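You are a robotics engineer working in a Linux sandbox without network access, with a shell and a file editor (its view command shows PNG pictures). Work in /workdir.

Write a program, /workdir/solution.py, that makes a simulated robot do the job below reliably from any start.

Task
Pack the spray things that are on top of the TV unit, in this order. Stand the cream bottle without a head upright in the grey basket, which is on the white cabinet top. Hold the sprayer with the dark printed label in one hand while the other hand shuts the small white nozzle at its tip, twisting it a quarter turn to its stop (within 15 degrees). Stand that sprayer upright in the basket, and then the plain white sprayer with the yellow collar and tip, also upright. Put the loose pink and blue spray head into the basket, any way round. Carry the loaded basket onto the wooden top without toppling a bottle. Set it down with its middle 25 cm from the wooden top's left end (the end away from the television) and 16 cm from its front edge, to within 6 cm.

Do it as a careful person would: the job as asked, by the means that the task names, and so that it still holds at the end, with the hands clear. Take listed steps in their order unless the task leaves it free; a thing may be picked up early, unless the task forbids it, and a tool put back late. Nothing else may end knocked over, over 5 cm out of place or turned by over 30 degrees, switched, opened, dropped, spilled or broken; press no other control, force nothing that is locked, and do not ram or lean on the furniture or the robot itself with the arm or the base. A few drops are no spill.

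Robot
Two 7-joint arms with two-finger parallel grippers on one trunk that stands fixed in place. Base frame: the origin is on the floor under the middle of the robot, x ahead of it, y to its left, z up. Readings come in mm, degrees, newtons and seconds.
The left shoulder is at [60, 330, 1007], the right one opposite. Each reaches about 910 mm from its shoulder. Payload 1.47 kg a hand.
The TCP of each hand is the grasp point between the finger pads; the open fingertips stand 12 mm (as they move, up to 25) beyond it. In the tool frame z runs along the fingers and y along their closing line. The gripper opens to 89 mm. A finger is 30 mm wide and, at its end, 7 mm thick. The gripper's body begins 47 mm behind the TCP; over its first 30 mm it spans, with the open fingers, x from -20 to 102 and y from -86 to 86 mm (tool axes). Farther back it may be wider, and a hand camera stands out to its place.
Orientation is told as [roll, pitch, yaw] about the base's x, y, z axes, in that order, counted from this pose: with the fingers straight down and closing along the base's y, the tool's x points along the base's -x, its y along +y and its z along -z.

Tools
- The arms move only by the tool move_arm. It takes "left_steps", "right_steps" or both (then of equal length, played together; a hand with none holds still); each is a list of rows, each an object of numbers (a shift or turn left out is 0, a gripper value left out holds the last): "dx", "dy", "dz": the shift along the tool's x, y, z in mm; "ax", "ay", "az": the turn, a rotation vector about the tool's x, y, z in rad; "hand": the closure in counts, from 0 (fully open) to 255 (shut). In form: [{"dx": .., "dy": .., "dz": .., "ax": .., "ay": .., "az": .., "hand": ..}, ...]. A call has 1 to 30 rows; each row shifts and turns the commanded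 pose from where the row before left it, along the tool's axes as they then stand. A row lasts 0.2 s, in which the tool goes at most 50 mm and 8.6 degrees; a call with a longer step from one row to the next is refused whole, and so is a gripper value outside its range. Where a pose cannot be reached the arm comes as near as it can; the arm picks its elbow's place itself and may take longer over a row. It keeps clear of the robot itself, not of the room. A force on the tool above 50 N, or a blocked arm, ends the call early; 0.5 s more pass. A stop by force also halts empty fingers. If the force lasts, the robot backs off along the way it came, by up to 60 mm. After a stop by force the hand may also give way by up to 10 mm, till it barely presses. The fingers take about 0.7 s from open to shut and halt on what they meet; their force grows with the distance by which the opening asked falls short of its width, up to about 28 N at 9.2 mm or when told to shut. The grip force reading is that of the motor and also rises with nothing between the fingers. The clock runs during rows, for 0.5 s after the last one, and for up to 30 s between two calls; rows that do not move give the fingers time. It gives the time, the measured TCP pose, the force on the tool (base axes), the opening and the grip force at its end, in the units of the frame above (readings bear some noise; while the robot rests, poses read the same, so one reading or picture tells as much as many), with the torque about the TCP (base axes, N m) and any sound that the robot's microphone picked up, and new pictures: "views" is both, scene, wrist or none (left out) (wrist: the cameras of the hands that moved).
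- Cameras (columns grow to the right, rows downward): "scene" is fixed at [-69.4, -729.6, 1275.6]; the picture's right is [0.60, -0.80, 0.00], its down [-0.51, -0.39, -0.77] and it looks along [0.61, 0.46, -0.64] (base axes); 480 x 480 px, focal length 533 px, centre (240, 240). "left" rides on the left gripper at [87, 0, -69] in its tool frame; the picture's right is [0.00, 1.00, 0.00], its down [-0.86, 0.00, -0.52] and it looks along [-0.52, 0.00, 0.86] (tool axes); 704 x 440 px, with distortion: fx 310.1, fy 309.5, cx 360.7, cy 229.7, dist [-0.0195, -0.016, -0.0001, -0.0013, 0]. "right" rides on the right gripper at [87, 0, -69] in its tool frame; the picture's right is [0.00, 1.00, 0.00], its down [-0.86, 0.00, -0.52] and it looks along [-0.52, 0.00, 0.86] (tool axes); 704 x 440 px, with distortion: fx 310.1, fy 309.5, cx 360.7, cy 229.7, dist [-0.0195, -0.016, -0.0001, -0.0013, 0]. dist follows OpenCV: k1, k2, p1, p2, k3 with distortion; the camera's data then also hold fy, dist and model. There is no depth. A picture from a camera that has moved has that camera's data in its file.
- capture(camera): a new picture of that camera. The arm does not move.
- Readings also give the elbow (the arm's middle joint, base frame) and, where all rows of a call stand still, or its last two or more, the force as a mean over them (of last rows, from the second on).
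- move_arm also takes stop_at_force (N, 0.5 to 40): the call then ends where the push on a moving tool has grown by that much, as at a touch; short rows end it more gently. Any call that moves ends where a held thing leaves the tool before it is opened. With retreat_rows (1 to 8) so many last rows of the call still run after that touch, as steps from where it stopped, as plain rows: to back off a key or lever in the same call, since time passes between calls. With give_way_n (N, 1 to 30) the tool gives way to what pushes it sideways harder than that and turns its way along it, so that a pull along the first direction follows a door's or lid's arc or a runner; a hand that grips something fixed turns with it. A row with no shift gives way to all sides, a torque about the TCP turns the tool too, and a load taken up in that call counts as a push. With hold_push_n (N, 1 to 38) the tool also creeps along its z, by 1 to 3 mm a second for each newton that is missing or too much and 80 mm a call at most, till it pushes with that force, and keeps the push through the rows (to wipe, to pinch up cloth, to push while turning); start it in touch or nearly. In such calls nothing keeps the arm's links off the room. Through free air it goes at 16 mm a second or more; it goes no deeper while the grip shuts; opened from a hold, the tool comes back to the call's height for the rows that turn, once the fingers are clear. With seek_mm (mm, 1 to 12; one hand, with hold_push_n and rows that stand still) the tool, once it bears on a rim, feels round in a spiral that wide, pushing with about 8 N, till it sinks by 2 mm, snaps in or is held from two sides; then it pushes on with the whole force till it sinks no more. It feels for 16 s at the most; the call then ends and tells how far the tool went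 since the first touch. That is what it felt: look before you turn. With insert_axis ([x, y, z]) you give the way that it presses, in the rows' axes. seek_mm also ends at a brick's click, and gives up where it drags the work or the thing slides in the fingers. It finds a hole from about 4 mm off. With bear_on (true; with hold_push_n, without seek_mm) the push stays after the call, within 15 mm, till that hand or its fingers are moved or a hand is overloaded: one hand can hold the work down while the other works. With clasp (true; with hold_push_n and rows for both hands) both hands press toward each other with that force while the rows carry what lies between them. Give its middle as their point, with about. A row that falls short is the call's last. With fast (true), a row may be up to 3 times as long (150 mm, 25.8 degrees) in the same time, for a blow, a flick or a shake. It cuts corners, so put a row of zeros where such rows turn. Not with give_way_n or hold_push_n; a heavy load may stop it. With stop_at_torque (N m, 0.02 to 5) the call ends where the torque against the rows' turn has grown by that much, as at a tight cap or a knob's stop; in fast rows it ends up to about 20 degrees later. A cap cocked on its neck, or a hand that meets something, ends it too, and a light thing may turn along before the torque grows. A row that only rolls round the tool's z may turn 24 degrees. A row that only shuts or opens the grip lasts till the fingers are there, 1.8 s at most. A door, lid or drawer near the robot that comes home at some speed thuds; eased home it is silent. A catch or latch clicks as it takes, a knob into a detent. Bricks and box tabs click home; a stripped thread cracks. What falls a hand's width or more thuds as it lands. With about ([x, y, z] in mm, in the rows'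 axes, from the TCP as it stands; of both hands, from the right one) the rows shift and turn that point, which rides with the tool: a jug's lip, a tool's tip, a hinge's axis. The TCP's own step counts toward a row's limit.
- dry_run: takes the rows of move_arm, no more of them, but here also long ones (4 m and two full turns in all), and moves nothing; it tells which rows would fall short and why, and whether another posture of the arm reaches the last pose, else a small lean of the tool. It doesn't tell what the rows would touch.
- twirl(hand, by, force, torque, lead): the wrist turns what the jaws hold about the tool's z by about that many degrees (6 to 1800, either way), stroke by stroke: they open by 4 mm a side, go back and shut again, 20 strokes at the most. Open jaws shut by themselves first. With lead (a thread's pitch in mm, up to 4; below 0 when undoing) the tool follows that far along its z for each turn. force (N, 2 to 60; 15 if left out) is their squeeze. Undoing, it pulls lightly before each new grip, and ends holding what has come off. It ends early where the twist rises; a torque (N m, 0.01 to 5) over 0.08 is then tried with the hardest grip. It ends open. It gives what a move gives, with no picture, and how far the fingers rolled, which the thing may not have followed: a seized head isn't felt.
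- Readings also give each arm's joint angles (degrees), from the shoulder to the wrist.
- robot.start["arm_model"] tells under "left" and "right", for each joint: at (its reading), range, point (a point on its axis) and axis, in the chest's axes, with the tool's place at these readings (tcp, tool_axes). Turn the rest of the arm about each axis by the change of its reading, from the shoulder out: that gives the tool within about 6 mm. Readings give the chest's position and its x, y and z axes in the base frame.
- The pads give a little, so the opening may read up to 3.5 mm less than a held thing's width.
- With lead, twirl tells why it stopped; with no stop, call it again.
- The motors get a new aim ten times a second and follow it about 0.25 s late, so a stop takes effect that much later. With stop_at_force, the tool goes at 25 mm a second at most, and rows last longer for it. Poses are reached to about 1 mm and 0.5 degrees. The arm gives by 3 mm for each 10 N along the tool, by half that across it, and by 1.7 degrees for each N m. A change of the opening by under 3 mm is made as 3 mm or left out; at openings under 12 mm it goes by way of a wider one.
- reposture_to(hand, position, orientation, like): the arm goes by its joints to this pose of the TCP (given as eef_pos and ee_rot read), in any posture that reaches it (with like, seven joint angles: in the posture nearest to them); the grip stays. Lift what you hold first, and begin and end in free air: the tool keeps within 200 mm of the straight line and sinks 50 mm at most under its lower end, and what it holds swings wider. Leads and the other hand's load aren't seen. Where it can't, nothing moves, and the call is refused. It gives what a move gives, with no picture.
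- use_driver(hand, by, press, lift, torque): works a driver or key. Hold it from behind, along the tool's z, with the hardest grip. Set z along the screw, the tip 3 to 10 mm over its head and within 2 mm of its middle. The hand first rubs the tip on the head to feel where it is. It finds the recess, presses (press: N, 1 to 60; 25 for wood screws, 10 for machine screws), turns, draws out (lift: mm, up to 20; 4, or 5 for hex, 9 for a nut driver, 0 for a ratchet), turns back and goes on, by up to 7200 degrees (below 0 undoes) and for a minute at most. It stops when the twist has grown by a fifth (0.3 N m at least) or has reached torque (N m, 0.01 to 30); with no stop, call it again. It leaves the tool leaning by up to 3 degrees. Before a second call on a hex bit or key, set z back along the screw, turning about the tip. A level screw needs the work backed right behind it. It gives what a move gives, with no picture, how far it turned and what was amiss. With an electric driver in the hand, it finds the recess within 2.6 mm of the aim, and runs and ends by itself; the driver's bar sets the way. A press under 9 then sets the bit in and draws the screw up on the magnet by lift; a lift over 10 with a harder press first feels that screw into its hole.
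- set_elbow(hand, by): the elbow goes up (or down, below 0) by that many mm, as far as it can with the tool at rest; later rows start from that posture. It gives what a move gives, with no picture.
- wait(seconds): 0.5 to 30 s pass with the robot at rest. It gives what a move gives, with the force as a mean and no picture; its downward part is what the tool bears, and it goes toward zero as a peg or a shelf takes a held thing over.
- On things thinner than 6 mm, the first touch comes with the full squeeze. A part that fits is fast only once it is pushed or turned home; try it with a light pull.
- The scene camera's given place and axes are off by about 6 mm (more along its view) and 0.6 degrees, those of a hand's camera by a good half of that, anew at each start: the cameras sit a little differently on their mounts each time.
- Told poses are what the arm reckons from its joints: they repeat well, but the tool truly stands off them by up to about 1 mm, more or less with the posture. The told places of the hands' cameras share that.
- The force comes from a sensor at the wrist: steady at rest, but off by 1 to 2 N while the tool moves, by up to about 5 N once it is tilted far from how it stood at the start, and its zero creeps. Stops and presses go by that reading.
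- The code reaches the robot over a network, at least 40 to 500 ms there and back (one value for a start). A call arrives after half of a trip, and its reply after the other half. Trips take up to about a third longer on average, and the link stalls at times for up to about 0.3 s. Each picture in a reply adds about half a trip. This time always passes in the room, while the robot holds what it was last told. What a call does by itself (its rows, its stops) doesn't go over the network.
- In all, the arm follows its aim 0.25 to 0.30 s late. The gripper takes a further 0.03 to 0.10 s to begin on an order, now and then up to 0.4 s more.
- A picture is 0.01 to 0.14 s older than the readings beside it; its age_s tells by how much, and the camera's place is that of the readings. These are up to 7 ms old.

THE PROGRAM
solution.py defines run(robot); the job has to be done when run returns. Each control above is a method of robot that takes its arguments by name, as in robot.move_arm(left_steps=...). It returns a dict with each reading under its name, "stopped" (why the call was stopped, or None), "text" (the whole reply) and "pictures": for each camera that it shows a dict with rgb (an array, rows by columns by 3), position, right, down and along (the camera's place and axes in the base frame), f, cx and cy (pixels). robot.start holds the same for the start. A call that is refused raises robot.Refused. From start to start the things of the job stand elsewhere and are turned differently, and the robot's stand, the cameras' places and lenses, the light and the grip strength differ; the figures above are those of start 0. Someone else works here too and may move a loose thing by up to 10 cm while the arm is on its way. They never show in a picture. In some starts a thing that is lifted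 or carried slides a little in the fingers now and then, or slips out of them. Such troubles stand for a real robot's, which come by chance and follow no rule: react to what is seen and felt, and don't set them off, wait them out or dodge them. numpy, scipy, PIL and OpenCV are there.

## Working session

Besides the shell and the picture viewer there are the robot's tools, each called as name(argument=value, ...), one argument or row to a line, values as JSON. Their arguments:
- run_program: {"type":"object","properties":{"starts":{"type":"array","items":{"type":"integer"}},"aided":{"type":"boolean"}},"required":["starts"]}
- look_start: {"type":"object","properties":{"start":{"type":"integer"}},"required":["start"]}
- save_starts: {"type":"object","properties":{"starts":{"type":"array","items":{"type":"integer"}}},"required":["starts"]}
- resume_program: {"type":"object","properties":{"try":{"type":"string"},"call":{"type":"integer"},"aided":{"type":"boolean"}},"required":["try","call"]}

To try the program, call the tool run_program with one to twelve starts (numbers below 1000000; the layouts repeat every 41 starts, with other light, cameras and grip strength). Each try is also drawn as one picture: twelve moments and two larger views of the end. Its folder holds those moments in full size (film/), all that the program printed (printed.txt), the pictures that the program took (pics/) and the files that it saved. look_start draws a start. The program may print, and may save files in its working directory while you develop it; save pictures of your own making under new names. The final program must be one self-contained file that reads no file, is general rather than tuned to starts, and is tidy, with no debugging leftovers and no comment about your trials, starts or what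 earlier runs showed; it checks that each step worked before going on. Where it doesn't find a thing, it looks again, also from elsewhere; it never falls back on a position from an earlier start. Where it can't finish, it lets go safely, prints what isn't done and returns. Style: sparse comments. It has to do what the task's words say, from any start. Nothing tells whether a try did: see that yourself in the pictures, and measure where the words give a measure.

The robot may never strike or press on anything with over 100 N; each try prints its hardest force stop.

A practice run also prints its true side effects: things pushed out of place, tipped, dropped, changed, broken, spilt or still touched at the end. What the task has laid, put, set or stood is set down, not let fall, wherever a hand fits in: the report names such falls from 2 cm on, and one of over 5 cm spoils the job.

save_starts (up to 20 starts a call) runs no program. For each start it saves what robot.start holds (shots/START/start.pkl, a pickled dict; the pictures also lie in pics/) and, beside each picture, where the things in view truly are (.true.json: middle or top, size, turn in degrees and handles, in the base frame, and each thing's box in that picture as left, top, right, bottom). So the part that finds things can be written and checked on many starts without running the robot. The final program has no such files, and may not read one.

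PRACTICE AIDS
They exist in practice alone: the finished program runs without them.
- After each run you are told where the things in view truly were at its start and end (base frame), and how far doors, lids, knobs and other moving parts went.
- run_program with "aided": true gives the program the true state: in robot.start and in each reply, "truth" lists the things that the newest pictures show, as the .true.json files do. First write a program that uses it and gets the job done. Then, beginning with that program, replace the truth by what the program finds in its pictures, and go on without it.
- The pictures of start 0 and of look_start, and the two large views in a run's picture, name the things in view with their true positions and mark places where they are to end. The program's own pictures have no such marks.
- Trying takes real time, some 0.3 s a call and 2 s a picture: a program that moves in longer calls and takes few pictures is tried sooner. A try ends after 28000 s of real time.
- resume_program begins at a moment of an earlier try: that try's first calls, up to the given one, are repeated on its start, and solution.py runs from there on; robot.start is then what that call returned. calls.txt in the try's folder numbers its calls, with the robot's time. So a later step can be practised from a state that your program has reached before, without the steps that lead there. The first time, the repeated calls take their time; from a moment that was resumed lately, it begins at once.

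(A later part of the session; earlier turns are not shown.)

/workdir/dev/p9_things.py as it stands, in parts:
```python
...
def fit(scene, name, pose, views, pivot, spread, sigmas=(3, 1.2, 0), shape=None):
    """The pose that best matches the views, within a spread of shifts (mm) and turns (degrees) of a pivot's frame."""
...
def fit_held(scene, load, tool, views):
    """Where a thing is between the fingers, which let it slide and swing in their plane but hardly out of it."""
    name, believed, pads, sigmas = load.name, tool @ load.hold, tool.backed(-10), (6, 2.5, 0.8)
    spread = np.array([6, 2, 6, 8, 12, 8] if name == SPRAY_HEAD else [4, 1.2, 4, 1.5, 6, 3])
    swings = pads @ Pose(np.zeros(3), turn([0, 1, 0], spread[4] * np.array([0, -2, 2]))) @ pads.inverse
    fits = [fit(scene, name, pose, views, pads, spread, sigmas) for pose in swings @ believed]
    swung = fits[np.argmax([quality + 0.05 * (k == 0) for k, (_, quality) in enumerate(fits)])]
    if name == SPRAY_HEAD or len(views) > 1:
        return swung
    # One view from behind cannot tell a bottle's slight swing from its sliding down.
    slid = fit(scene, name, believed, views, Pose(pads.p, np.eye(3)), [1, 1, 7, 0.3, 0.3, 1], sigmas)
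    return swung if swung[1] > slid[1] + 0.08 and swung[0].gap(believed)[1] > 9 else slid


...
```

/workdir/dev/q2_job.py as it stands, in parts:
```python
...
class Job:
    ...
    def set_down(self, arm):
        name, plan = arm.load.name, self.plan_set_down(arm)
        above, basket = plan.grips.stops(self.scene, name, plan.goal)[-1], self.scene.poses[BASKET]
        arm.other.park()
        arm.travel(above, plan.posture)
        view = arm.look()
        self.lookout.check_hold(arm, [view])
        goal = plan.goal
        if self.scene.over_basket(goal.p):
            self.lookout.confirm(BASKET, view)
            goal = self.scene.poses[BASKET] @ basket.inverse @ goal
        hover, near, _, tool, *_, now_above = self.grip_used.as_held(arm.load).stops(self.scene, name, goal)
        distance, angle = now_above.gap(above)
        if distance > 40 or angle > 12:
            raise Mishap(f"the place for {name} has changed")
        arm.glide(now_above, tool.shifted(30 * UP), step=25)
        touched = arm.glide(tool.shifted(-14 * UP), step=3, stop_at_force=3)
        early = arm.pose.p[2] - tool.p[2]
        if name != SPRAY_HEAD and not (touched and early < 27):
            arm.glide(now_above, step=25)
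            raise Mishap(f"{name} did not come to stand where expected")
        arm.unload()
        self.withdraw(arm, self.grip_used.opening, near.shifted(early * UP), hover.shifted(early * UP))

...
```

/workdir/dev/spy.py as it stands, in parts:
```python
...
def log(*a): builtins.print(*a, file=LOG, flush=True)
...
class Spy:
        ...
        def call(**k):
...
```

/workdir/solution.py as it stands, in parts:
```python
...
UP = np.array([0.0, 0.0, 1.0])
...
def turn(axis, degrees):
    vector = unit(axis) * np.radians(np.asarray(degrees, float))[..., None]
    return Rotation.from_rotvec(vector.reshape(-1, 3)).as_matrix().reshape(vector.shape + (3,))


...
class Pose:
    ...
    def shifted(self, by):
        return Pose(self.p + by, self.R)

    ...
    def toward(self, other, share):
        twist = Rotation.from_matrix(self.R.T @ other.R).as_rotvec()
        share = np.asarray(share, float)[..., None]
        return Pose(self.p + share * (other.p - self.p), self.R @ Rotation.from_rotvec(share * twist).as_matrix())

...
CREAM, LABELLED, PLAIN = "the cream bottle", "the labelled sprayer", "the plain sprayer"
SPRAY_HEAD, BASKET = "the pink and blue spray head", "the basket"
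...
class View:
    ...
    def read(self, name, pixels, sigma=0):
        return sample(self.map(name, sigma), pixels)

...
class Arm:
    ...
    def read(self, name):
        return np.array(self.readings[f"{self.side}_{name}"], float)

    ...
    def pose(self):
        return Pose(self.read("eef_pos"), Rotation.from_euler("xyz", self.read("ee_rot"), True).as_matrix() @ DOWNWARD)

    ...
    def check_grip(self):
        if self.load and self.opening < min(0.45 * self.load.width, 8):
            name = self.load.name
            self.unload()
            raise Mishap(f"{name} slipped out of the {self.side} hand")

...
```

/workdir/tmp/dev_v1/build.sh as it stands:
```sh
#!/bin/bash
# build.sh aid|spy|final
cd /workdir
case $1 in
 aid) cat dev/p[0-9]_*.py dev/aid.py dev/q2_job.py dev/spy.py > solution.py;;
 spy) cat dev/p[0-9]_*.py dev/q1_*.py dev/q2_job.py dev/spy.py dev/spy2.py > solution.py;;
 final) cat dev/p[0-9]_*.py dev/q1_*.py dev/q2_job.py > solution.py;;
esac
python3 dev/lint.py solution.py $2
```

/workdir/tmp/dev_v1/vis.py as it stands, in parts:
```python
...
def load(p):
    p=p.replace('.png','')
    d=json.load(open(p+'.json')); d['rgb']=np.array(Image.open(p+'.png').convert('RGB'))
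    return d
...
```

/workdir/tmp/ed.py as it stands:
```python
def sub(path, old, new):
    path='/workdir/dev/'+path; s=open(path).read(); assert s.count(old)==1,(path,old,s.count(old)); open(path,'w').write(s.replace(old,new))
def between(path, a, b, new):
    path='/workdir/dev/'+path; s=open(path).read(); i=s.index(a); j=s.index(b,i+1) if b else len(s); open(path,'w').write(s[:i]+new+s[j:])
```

```bash
cd /workdir && python3 - <<'EOF'
exec(open('/workdir/tmp/ed.py').read())
sub('p9_things.py','''    slid = fit(scene, name, believed, views, Pose(pads.p, np.eye(3)), [1, 1, 7, 0.3, 0.3, 1], sigmas)
''','''    play = 7 if load.width > 30 else 1.5
    slid = fit(scene, name, believed, views, Pose(pads.p, np.eye(3)), [1, 1, play, 0.3, 0.3, 1], sigmas)
''')
sub('q2_job.py','tool.shifted(-14 * UP)','tool.shifted(-26 * UP)')
EOF
cat > dev/spy3.py <<'EOF'

# practice only: lets go of a load once, to exercise the recovery
import os
DROP = {58: (CREAM, 'mid'), 62: (LABELLED, 'top'), 63: (PLAIN, 'basket'), 64: (SPRAY_HEAD, 'top'), 66: (CREAM, 'tilt'), 67: (BASKET, 'mid'),
        68: (LABELLED, 'low'), 69: (PLAIN, 'mid'), 71: (SPRAY_HEAD, 'mid'), 72: (CREAM, 'top')}.get(int(os.getcwd().split('start')[-1].split('/')[0] or 0) if 'start' in os.getcwd() else 0)
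def _let_go(arm):
    global DROP
    log('>> DROP', DROP, arm.pose.p); DROP = None; s = arm.side
    arm.call('move_arm', **{s + '_steps': [{'hand': 60 if arm.opening > 10 else 190}]}); arm.call('move_arm', **{s + '_steps': [{'hand': 255}]}); arm.check_grip()
_glide, _travel = Arm.glide, Arm.travel
def glide(arm, *w, **k):
    who = traceback.extract_stack()[-2].name
    if DROP and arm.load and arm.load.name == DROP[0]:
        if who == 'pick' and DROP[1] in ('top', 'low', 'tilt'):
            _glide(arm, w[-1] if DROP[1] == 'top' else w[0] if DROP[1] == 'low' else w[-1] @ Pose(np.zeros(3), turn([0, 1, 0], -22))); _let_go(arm)
        if who == 'move_basket' and len(w) > 3: _glide(arm, *w[:9], **k); _let_go(arm)
    return _glide(arm, *w, **k)
def travel(arm, goal, q):
    if DROP and arm.load and arm.load.name == DROP[0] and traceback.extract_stack()[-2].name == 'set_down':
        if DROP[1] == 'basket': _travel(arm, goal, q); _let_go(arm)
        if DROP[1] == 'mid': _glide(arm, arm.pose.toward(goal, 0.3)); _let_go(arm)
    return _travel(arm, goal, q)
Arm.glide, Arm.travel = glide, travel
EOF
sed -i 's#^ final)# drop) cat dev/p[0-9]_*.py dev/q1_*.py dev/q2_job.py dev/spy.py dev/spy2.py dev/spy3.py > solution.py;;\n final)#' dev/build.sh; dev/build.sh drop
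```

```text
(no output)
```

run_program(
  starts=[58,62,63,64,66],
  aided=true,
)

```text
start 58: the program ran to its end; ended at 292 s after 149 calls; force stops 0; side effects: bottle was dropped, not set down; picture: runs/017_start58/film.png
truly, at the start (base frame, mm): spray bottle middle [505.0, -194.0, 519.0], turned 93.0 degrees; grey basket top [468.0, 71.0, 423.0], turned -3.0 degrees; garden sprayer middle [500.0, -398.0, 519.0], turned -90.0 degrees; triggerless white spray head nozzle middle [500.0, -349.0, 645.0], turned to 90.0 degrees (shut 0.0, open 90.0); triggerless sprayer middle [500.0, -568.0, 519.0], turned -90.0 degrees; pink and blue spray head middle [644.0, 6.0, 514.0], turned 72.0 degrees; basket middle [468.0, 71.0, 473.0], turned -3.0 degrees; wooden tv unit top top [560.0, -340.0, 442.0], turned -90.0 degrees; triggerless yellow-tipped spray head nozzle middle [500.0, -519.0, 645.0], turned to 90.0 degrees (shut 0.0, open 90.0); triggerless white spray head middle [500.0, -394.0, 550.0], turned -90.0 degrees; triggerless yellow-tipped spray head middle [500.0, -564.0, 550.0], turned -90.0 degrees; tv light switch middle [703.0, 21.0, 625.0], turned to 6.0 degrees (shut -6.0, open 6.0); wall lights switch middle [703.0, 52.0, 625.0], turned to 6.0 degrees (shut -6.0, open 6.0); ceiling light switch middle [703.0, 83.0, 625.0], turned to 6.0 degrees (shut -6.0, open 6.0)
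truly, at the end (base frame, mm): spray bottle middle [249.0, -152.0, 46.0], turned -9.0 degrees; grey basket top [430.0, 329.0, 423.0], turned -62.0 degrees; garden sprayer middle [500.0, -398.0, 519.0], turned -90.0 degrees; triggerless white spray head nozzle middle [500.0, -349.0, 645.0], turned to 90.0 degrees (shut 0.0, open 90.0); triggerless sprayer middle [500.0, -568.0, 519.0], turned -90.0 degrees; pink and blue spray head middle [640.0, 8.0, 514.0], turned 72.0 degrees; basket middle [430.0, 329.0, 473.0], turned -62.0 degrees; wooden tv unit top top [560.0, -340.0, 442.0], turned -90.0 degrees; triggerless yellow-tipped spray head nozzle middle [500.0, -519.0, 645.0], turned to 90.0 degrees (shut 0.0, open 90.0); triggerless white spray head middle [500.0, -394.0, 550.0], turned -90.0 degrees; triggerless yellow-tipped spray head middle [500.0, -564.0, 550.0], turned -90.0 degrees
truly, parts that move: triggerless white spray head nozzle turns from 0 (shut) to 90 (open) degrees: 90 at the start, 90 to 90 on the way, 90 at the end; triggerless yellow-tipped spray head nozzle turns from 0 (shut) to 90 (open) degrees: 90 at the start, 90 to 90 on the way, 90 at the end; tv light switch turns from -6 (shut) to 6 (open) degrees: 6 at the start, 6 to 6 on the way, 6 at the end; wall lights switch turns from -6 (shut) to 6 (open) degrees: 6 at the start, 6 to 6 on the way, 6 at the end; ceiling light switch turns from -6 (shut) to 6 (open) degrees: 6 at the start, 6 to 6 on the way, 6 at the end; pink and blue spray head trigger turns from 0 (shut) to 20 (open) degrees: -0 at the start, -0 to -0 on the way, -0 at the end; pink and blue spray head nozzle turns from 0 (shut) to 90 (open) degrees: 90 at the start, 90 to 90 on the way, 90 at the end
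Trying again: the cream bottle slipped out of the right hand.
Trying again: no hand can reach the cream bottle.
Trying again: the basket was in the way of the cream bottle.
Trying again: no hand can reach the cream bottle.
Trying again: no hand can reach the cream bottle.
Trying again: no hand can reach the cream bottle.
Trying again: no hand can reach the cream bottle.
Trying again: no hand can reach the cream bottle.
Stopping: too many tries.
Not done: packing the cream bottle, packing the labelled sprayer, packing the plain sprayer, packing the pink and blue spray head, shutting the nozzle, carrying the basket.

start 62: the program ran to its end; ended at 1752 s after 889 calls; force stops 1, the hardest at 52 N; side effects: bottle was dropped, not set down; bottle/cap was dropped, not set down; picture: runs/017_start62/film.png
truly, at the start (base frame, mm): spray bottle middle [523.0, -249.0, 519.0], turned 88.0 degrees; grey basket top [555.0, 112.0, 423.0], turned -179.0 degrees; garden sprayer middle [496.0, -370.0, 519.0], turned -90.0 degrees; triggerless white spray head nozzle middle [496.0, -321.0, 645.0], turned to 90.0 degrees (shut 0.0, open 90.0); triggerless sprayer middle [496.0, -540.0, 519.0], turned -90.0 degrees; pink and blue spray head middle [623.0, -37.0, 513.0], turned 76.0 degrees; basket middle [555.0, 112.0, 473.0], turned -179.0 degrees; wooden tv unit top top [610.0, -390.0, 442.0], turned -90.0 degrees; ceiling light switch middle [753.0, 32.0, 625.0], turned to 6.0 degrees (shut -6.0, open 6.0); wall lights switch middle [753.0, 1.0, 625.0], turned to 6.0 degrees (shut -6.0, open 6.0); tv light switch middle [753.0, -30.0, 625.0], turned to 6.0 degrees (shut -6.0, open 6.0); triggerless white spray head middle [496.0, -366.0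, 550.0], turned -90.0 degrees; triggerless yellow-tipped spray head nozzle middle [496.0, -491.0, 645.0], turned to 90.0 degrees (shut 0.0, open 90.0); triggerless yellow-tipped spray head middle [496.0, -536.0, 550.0], turned -90.0 degrees; pink and blue spray head trigger middle [616.0, -66.0, 463.0], turned to -0.0 degrees (shut 0.0, open 20.0)
truly, at the end (base frame, mm): spray bottle middle [636.0, 76.0, 500.0], turned 117.0 degrees; grey basket top [555.0, 112.0, 423.0], turned -179.0 degrees; garden sprayer middle [349.0, -17.0, 41.0], turned -163.0 degrees; triggerless sprayer middle [496.0, -540.0, 519.0], turned -90.0 degrees; pink and blue spray head middle [623.0, -37.0, 513.0], turned 76.0 degrees; basket middle [555.0, 112.0, 473.0], turned -179.0 degrees; wooden tv unit top top [610.0, -390.0, 442.0], turned -90.0 degrees; triggerless yellow-tipped spray head nozzle middle [496.0, -491.0, 645.0], turned to 90.0 degrees (shut 0.0, open 90.0); triggerless yellow-tipped spray head middle [496.0, -536.0, 550.0], turned -90.0 degrees; basket middle [420.0, 800.0, 813.0], turned -4.0 degrees
truly, parts that move: triggerless white spray head nozzle turns from 0 (shut) to 90 (open) degrees: 90 at the start, 90 to 90 on the way, 90 at the end; ceiling light switch turns from -6 (shut) to 6 (open) degrees: 6 at the start, 6 to 6 on the way, 6 at the end; wall lights switch turns from -6 (shut) to 6 (open) degrees: 6 at the start, 6 to 6 on the way, 6 at the end; tv light switch turns from -6 (shut) to 6 (open) degrees: 6 at the start, 6 to 6 on the way, 6 at the end; triggerless yellow-tipped spray head nozzle turns from 0 (shut) to 90 (open) degrees: 90 at the start, 90 to 90 on the way, 90 at the end; pink and blue spray head trigger turns from 0 (shut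) to 20 (open) degrees: -0 at the start, -0 to -0 on the way, -0 at the end; pink and blue spray head nozzle turns from 0 (shut) to 90 (open) degrees: 90 at the start, 90 to 90 on the way, 90 at the end; right white drawer slides from 0 (shut) to 260 (open) mm: 0 at the start, 0 to 0 on the way, 0 at the end
Trying again: the plain sprayer may have moved.
Trying again: the labelled sprayer slipped out of the right hand.
Trying again: the labelled sprayer is nowhere to be seen.
Trying again: the labelled sprayer is nowhere to be seen.
Trying again: the left arm was stopped: stopped (left hand): the arm was blocked (forearm on something outside); the commanded pose is now the measured one.
Trying again: the labelled sprayer is nowhere to be seen.
Trying again: the labelled sprayer is nowhere to be seen.
Trying again: the left arm was stopped: stopped (left hand): the force on the tool passed its limit at 52 N (the readings are from after the stop); the commanded pose is now the measured one.
Trying again: the labelled sprayer is nowhere to be seen.
Stopping: too many tries.
Not done: packing the labelled sprayer, packing the plain sprayer, packing the pink and blue spray head, shutting the nozzle, carrying the basket.

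start 63: the program ran to its end; ended at 619 s after 292 calls; force stops 0; side effects: bottle was dropped, not set down; bottle/cap was dropped, not set down; picture: runs/017_start63/film.png
truly, at the start (base frame, mm): spray bottle middle [470.0, -177.0, 519.0], turned -91.0 degrees; grey basket top [476.0, 102.0, 423.0], turned -14.0 degrees; garden sprayer middle [500.0, -378.0, 519.0], turned -90.0 degrees; triggerless white spray head nozzle middle [500.0, -329.0, 645.0], turned to 90.0 degrees (shut 0.0, open 90.0); triggerless sprayer middle [500.0, -548.0, 519.0], turned -90.0 degrees; pink and blue spray head middle [646.0, 96.0, 451.0], turned -99.0 degrees; basket middle [476.0, 102.0, 473.0], turned -14.0 degrees; wooden tv unit top top [560.0, -340.0, 442.0], turned -90.0 degrees; triggerless yellow-tipped spray head nozzle middle [500.0, -499.0, 645.0], turned to 90.0 degrees (shut 0.0, open 90.0); triggerless white spray head middle [500.0, -374.0, 550.0], turned -90.0 degrees; triggerless yellow-tipped spray head middle [500.0, -544.0, 550.0], turned -90.0 degrees; tv light switch middle [703.0, 21.0, 625.0], turned to 6.0 degrees (shut -6.0, open 6.0); wall lights switch middle [703.0, 52.0, 625.0], turned to 6.0 degrees (shut -6.0, open 6.0); ceiling light switch middle [703.0, 83.0, 625.0], turned to 6.0 degrees (shut -6.0, open 6.0)
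truly, at the end (base frame, mm): spray bottle middle [485.0, 145.0, 500.0], turned -85.0 degrees; grey basket top [476.0, 102.0, 423.0], turned -14.0 degrees; garden sprayer middle [547.0, 40.0, 500.0], turned -132.0 degrees; triggerless white spray head nozzle middle [579.0, 76.0, 626.0], turned to 0.0 degrees (shut 0.0, open 90.0); triggerless sprayer middle [384.0, 58.0, 488.0], turned -60.0 degrees; pink and blue spray head middle [646.0, 96.0, 451.0], turned -99.0 degrees; basket middle [476.0, 102.0, 473.0], turned -14.0 degrees; wooden tv unit top top [560.0, -340.0, 442.0], turned -90.0 degrees
truly, parts that move: triggerless white spray head nozzle turns from 0 (shut) to 90 (open) degrees: 90 at the start, -0 to 90 on the way, 0 at the end; triggerless yellow-tipped spray head nozzle turns from 0 (shut) to 90 (open) degrees: 90 at the start, 90 to 90 on the way, 90 at the end; tv light switch turns from -6 (shut) to 6 (open) degrees: 6 at the start, 6 to 6 on the way, 6 at the end; wall lights switch turns from -6 (shut) to 6 (open) degrees: 6 at the start, 6 to 6 on the way, 6 at the end; ceiling light switch turns from -6 (shut) to 6 (open) degrees: 6 at the start, 6 to 6 on the way, 6 at the end; pink and blue spray head nozzle turns from 0 (shut) to 90 (open) degrees: 90 at the start, 90 to 90 on the way, 90 at the end; pink and blue spray head trigger turns from 0 (shut) to 20 (open) degrees: -0 at the start, -0 to -0 on the way, -0 at the end; right white drawer slides from 0 (shut) to 260 (open) mm: 0 at the start, 0 to 0 on the way, 0 at the end
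Trying again: the left arm was refused a move: it found no way there; nothing moved.
Trying again: the plain sprayer slipped out of the right hand.
Trying again: the plain sprayer is nowhere to be seen.
Trying again: no hand can reach the plain sprayer.
Trying again: no hand can reach the plain sprayer.
Trying again: no hand can reach the plain sprayer.
Trying again: no hand can reach the plain sprayer.
Trying again: no hand can reach the plain sprayer.
Trying again: no hand can reach the plain sprayer.
Stopping: too many tries.
Not done: packing the plain sprayer, packing the pink and blue spray head, carrying the basket.

start 64: the program ran to its end; ended at 363 s after 160 calls; force stops 0; side effects: none; picture: runs/017_start64/film.png
truly, at the start (base frame, mm): spray bottle middle [500.0, -135.0, 519.0], turned -90.0 degrees; grey basket top [479.0, 95.0, 423.0], turned 6.0 degrees; garden sprayer middle [500.0, -285.0, 519.0], turned -90.0 degrees; triggerless white spray head nozzle middle [500.0, -236.0, 645.0], turned to 90.0 degrees (shut 0.0, open 90.0); triggerless sprayer middle [500.0, -455.0, 519.0], turned -90.0 degrees; pink and blue spray head middle [676.0, -88.0, 459.0], turned 9.0 degrees; basket middle [479.0, 95.0, 473.0], turned 6.0 degrees; wooden tv unit top top [560.0, -340.0, 442.0], turned -90.0 degrees; ceiling light switch middle [703.0, 82.0, 625.0], turned to 6.0 degrees (shut -6.0, open 6.0); wall lights switch middle [703.0, 51.0, 625.0], turned to 6.0 degrees (shut -6.0, open 6.0); tv light switch middle [703.0, 20.0, 625.0], turned to 6.0 degrees (shut -6.0, open 6.0); triggerless yellow-tipped spray head nozzle middle [500.0, -406.0, 645.0], turned to 90.0 degrees (shut 0.0, open 90.0); triggerless white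 spray head middle [500.0, -281.0, 550.0], turned -90.0 degrees; triggerless yellow-tipped spray head middle [500.0, -451.0, 550.0], turned -90.0 degrees
truly, at the end (base frame, mm): spray bottle middle [604.0, -225.0, 522.0], turned 17.0 degrees; grey basket top [563.0, -303.0, 445.0], turned 90.0 degrees; garden sprayer middle [520.0, -306.0, 522.0], turned -36.0 degrees; triggerless white spray head nozzle middle [481.0, -277.0, 648.0], turned to 0.0 degrees (shut 0.0, open 90.0); triggerless sprayer middle [604.0, -393.0, 522.0], turned 67.0 degrees; pink and blue spray head middle [631.0, -316.0, 538.0], turned -41.0 degrees; basket middle [563.0, -303.0, 495.0], turned 90.0 degrees; wooden tv unit top top [560.0, -340.0, 442.0], turned -90.0 degrees; triggerless yellow-tipped spray head nozzle middle [585.0, -438.0, 648.0], turned to 90.0 degrees (shut 0.0, open 90.0); triggerless white spray head middle [517.0, -304.0, 553.0], turned -36.0 degrees; triggerless yellow-tipped spray head middle [602.0, -396.0, 553.0], turned 67.0 degrees; pink and blue spray head trigger middle [608.0, -296.0, 488.0], turned to -0.0 degrees (shut 0.0, open 20.0)
truly, parts that move: triggerless white spray head nozzle turns from 0 (shut) to 90 (open) degrees: 90 at the start, -0 to 90 on the way, 0 at the end; ceiling light switch turns from -6 (shut) to 6 (open) degrees: 6 at the start, 6 to 6 on the way, 6 at the end; wall lights switch turns from -6 (shut) to 6 (open) degrees: 6 at the start, 6 to 6 on the way, 6 at the end; tv light switch turns from -6 (shut) to 6 (open) degrees: 6 at the start, 6 to 6 on the way, 6 at the end; triggerless yellow-tipped spray head nozzle turns from 0 (shut) to 90 (open) degrees: 90 at the start, 90 to 90 on the way, 90 at the end; pink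 and blue spray head trigger turns from 0 (shut) to 20 (open) degrees: -0 at the start, -0 to -0 on the way, -0 at the end; pink and blue spray head nozzle turns from 0 (shut) to 90 (open) degrees: 90 at the start, 90 to 90 on the way, 90 at the end; left white drawer slides from 0 (shut) to 260 (open) mm: 0 at the start, 0 to 0 on the way, 0 at the end
Trying again: the pink and blue spray head is not where it was.
Trying again: the pink and blue spray head slipped out of the right hand.
All done.

start 66: the program ran to its end; ended at 173 s after 79 calls; force stops 0; side effects: none; picture: runs/017_start66/film.png
truly, at the start (base frame, mm): spray bottle middle [490.0, -294.0, 519.0], turned -90.0 degrees; grey basket top [536.0, 107.0, 423.0], turned 21.0 degrees; garden sprayer middle [550.0, -417.0, 519.0], turned -90.0 degrees; triggerless white spray head nozzle middle [550.0, -368.0, 645.0], turned to 90.0 degrees (shut 0.0, open 90.0); triggerless sprayer middle [550.0, -587.0, 519.0], turned -90.0 degrees; pink and blue spray head middle [704.0, 0.0, 513.0], turned 50.0 degrees; basket middle [536.0, 107.0, 473.0], turned 21.0 degrees; wooden tv unit top top [610.0, -340.0, 442.0], turned -90.0 degrees; ceiling light switch middle [753.0, 83.0, 625.0], turned to 6.0 degrees (shut -6.0, open 6.0); wall lights switch middle [753.0, 52.0, 625.0], turned to 6.0 degrees (shut -6.0, open 6.0); tv light switch middle [753.0, 21.0, 625.0], turned to 6.0 degrees (shut -6.0, open 6.0); triggerless white spray head middle [550.0, -413.0, 550.0], turned -90.0 degrees; triggerless yellow-tipped spray head nozzle middle [550.0, -538.0, 645.0], turned to 90.0 degrees (shut 0.0, open 90.0); triggerless yellow-tipped spray head middle [550.0, -583.0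, 550.0], turned -90.0 degrees; pink and blue spray head trigger middle [685.0, -23.0, 463.0], turned to -0.0 degrees (shut 0.0, open 20.0)
truly, at the end (base frame, mm): spray bottle middle [490.0, -294.0, 519.0], turned -90.0 degrees; grey basket top [541.0, 111.0, 423.0], turned 22.0 degrees; garden sprayer middle [550.0, -417.0, 519.0], turned -90.0 degrees; triggerless white spray head nozzle middle [550.0, -368.0, 645.0], turned to 90.0 degrees (shut 0.0, open 90.0); triggerless sprayer middle [550.0, -587.0, 519.0], turned -90.0 degrees; pink and blue spray head middle [704.0, 0.0, 513.0], turned 50.0 degrees; basket middle [541.0, 111.0, 473.0], turned 22.0 degrees; wooden tv unit top top [610.0, -340.0, 442.0], turned -90.0 degrees; triggerless white spray head middle [550.0, -413.0, 550.0], turned -90.0 degrees; triggerless yellow-tipped spray head nozzle middle [550.0, -538.0, 645.0], turned to 90.0 degrees (shut 0.0, open 90.0); triggerless yellow-tipped spray head middle [550.0, -583.0, 550.0], turned -90.0 degrees
truly, parts that move: triggerless white spray head nozzle turns from 0 (shut) to 90 (open) degrees: 90 at the start, 90 to 90 on the way, 90 at the end; ceiling light switch turns from -6 (shut) to 6 (open) degrees: 6 at the start, 6 to 6 on the way, 6 at the end; wall lights switch turns from -6 (shut) to 6 (open) degrees: 6 at the start, 6 to 6 on the way, 6 at the end; tv light switch turns from -6 (shut) to 6 (open) degrees: 6 at the start, 6 to 6 on the way, 6 at the end; triggerless yellow-tipped spray head nozzle turns from 0 (shut) to 90 (open) degrees: 90 at the start, 90 to 90 on the way, 90 at the end; pink and blue spray head trigger turns from 0 (shut) to 20 (open) degrees: -0 at the start, -0 to -0 on the way, -0 at the end; pink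 and blue spray head nozzle turns from 0 (shut) to 90 (open) degrees: 90 at the start, 90 to 90 on the way, 90 at the end
Trying again: the hand did not close well on the cream bottle.
Trying again: no hand can carry the basket.
Trying again: no hand can carry the basket.
Trying again: no hand can carry the basket.
Trying again: no hand can carry the basket.
Trying again: no hand can carry the basket.
Trying again: no hand can carry the basket.
Trying again: no hand can carry the basket.
Stopping: too many tries.
Not done: packing the cream bottle, packing the labelled sprayer, packing the plain sprayer, packing the pink and blue spray head, shutting the nozzle, carrying the basket.
```

```bash
cd /workdir && ls && wc -l dev/*.py && cat dev/build.sh
```

```text
dev
pics
runs
shots
solution.py
start0
tmp
    48 dev/aid.py
    37 dev/data.py
    25 dev/ds.py
    16 dev/e1.py
    25 dev/e2.py
    16 dev/e3.py
    51 dev/e4.py
    70 dev/e5.py
    75 dev/fake.py
    32 dev/kin.py
    20 dev/lint.py
    14 dev/mont.py
    20 dev/off.py
   151 dev/p1_base.py
    90 dev/p2_kin.py
   152 dev/p3_shapes.py
   148 dev/p4_view.py
    53 dev/p5_find.py
   124 dev/p6_scene.py
   266 dev/p7_arm.py
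   308 dev/p8_plan.py
   224 dev/p9_things.py
   186 dev/q1_lookout.py
   270 dev/q2_job.py
     7 dev/qs.py
    18 dev/rec.py
    76 dev/spy.py
    19 dev/spy2.py
    23 dev/spy3.py
    30 dev/vis.py
    62 dev/x2.py
    51 dev/xlib.py
  2707 total
#!/bin/bash
# build.sh aid|spy|final
cd /workdir
case $1 in
 aid) cat dev/p[0-9]_*.py dev/aid.py dev/q2_job.py dev/spy.py > solution.py;;
 spy) cat dev/p[0-9]_*.py dev/q1_*.py dev/q2_job.py dev/spy.py dev/spy2.py > solution.py;;
 drop) cat dev/p[0-9]_*.py dev/q1_*.py dev/q2_job.py dev/spy.py dev/spy2.py dev/spy3.py > solution.py;;
 final) cat dev/p[0-9]_*.py dev/q1_*.py dev/q2_job.py > solution.py;;
esac
python3 dev/lint.py solution.py $2
```

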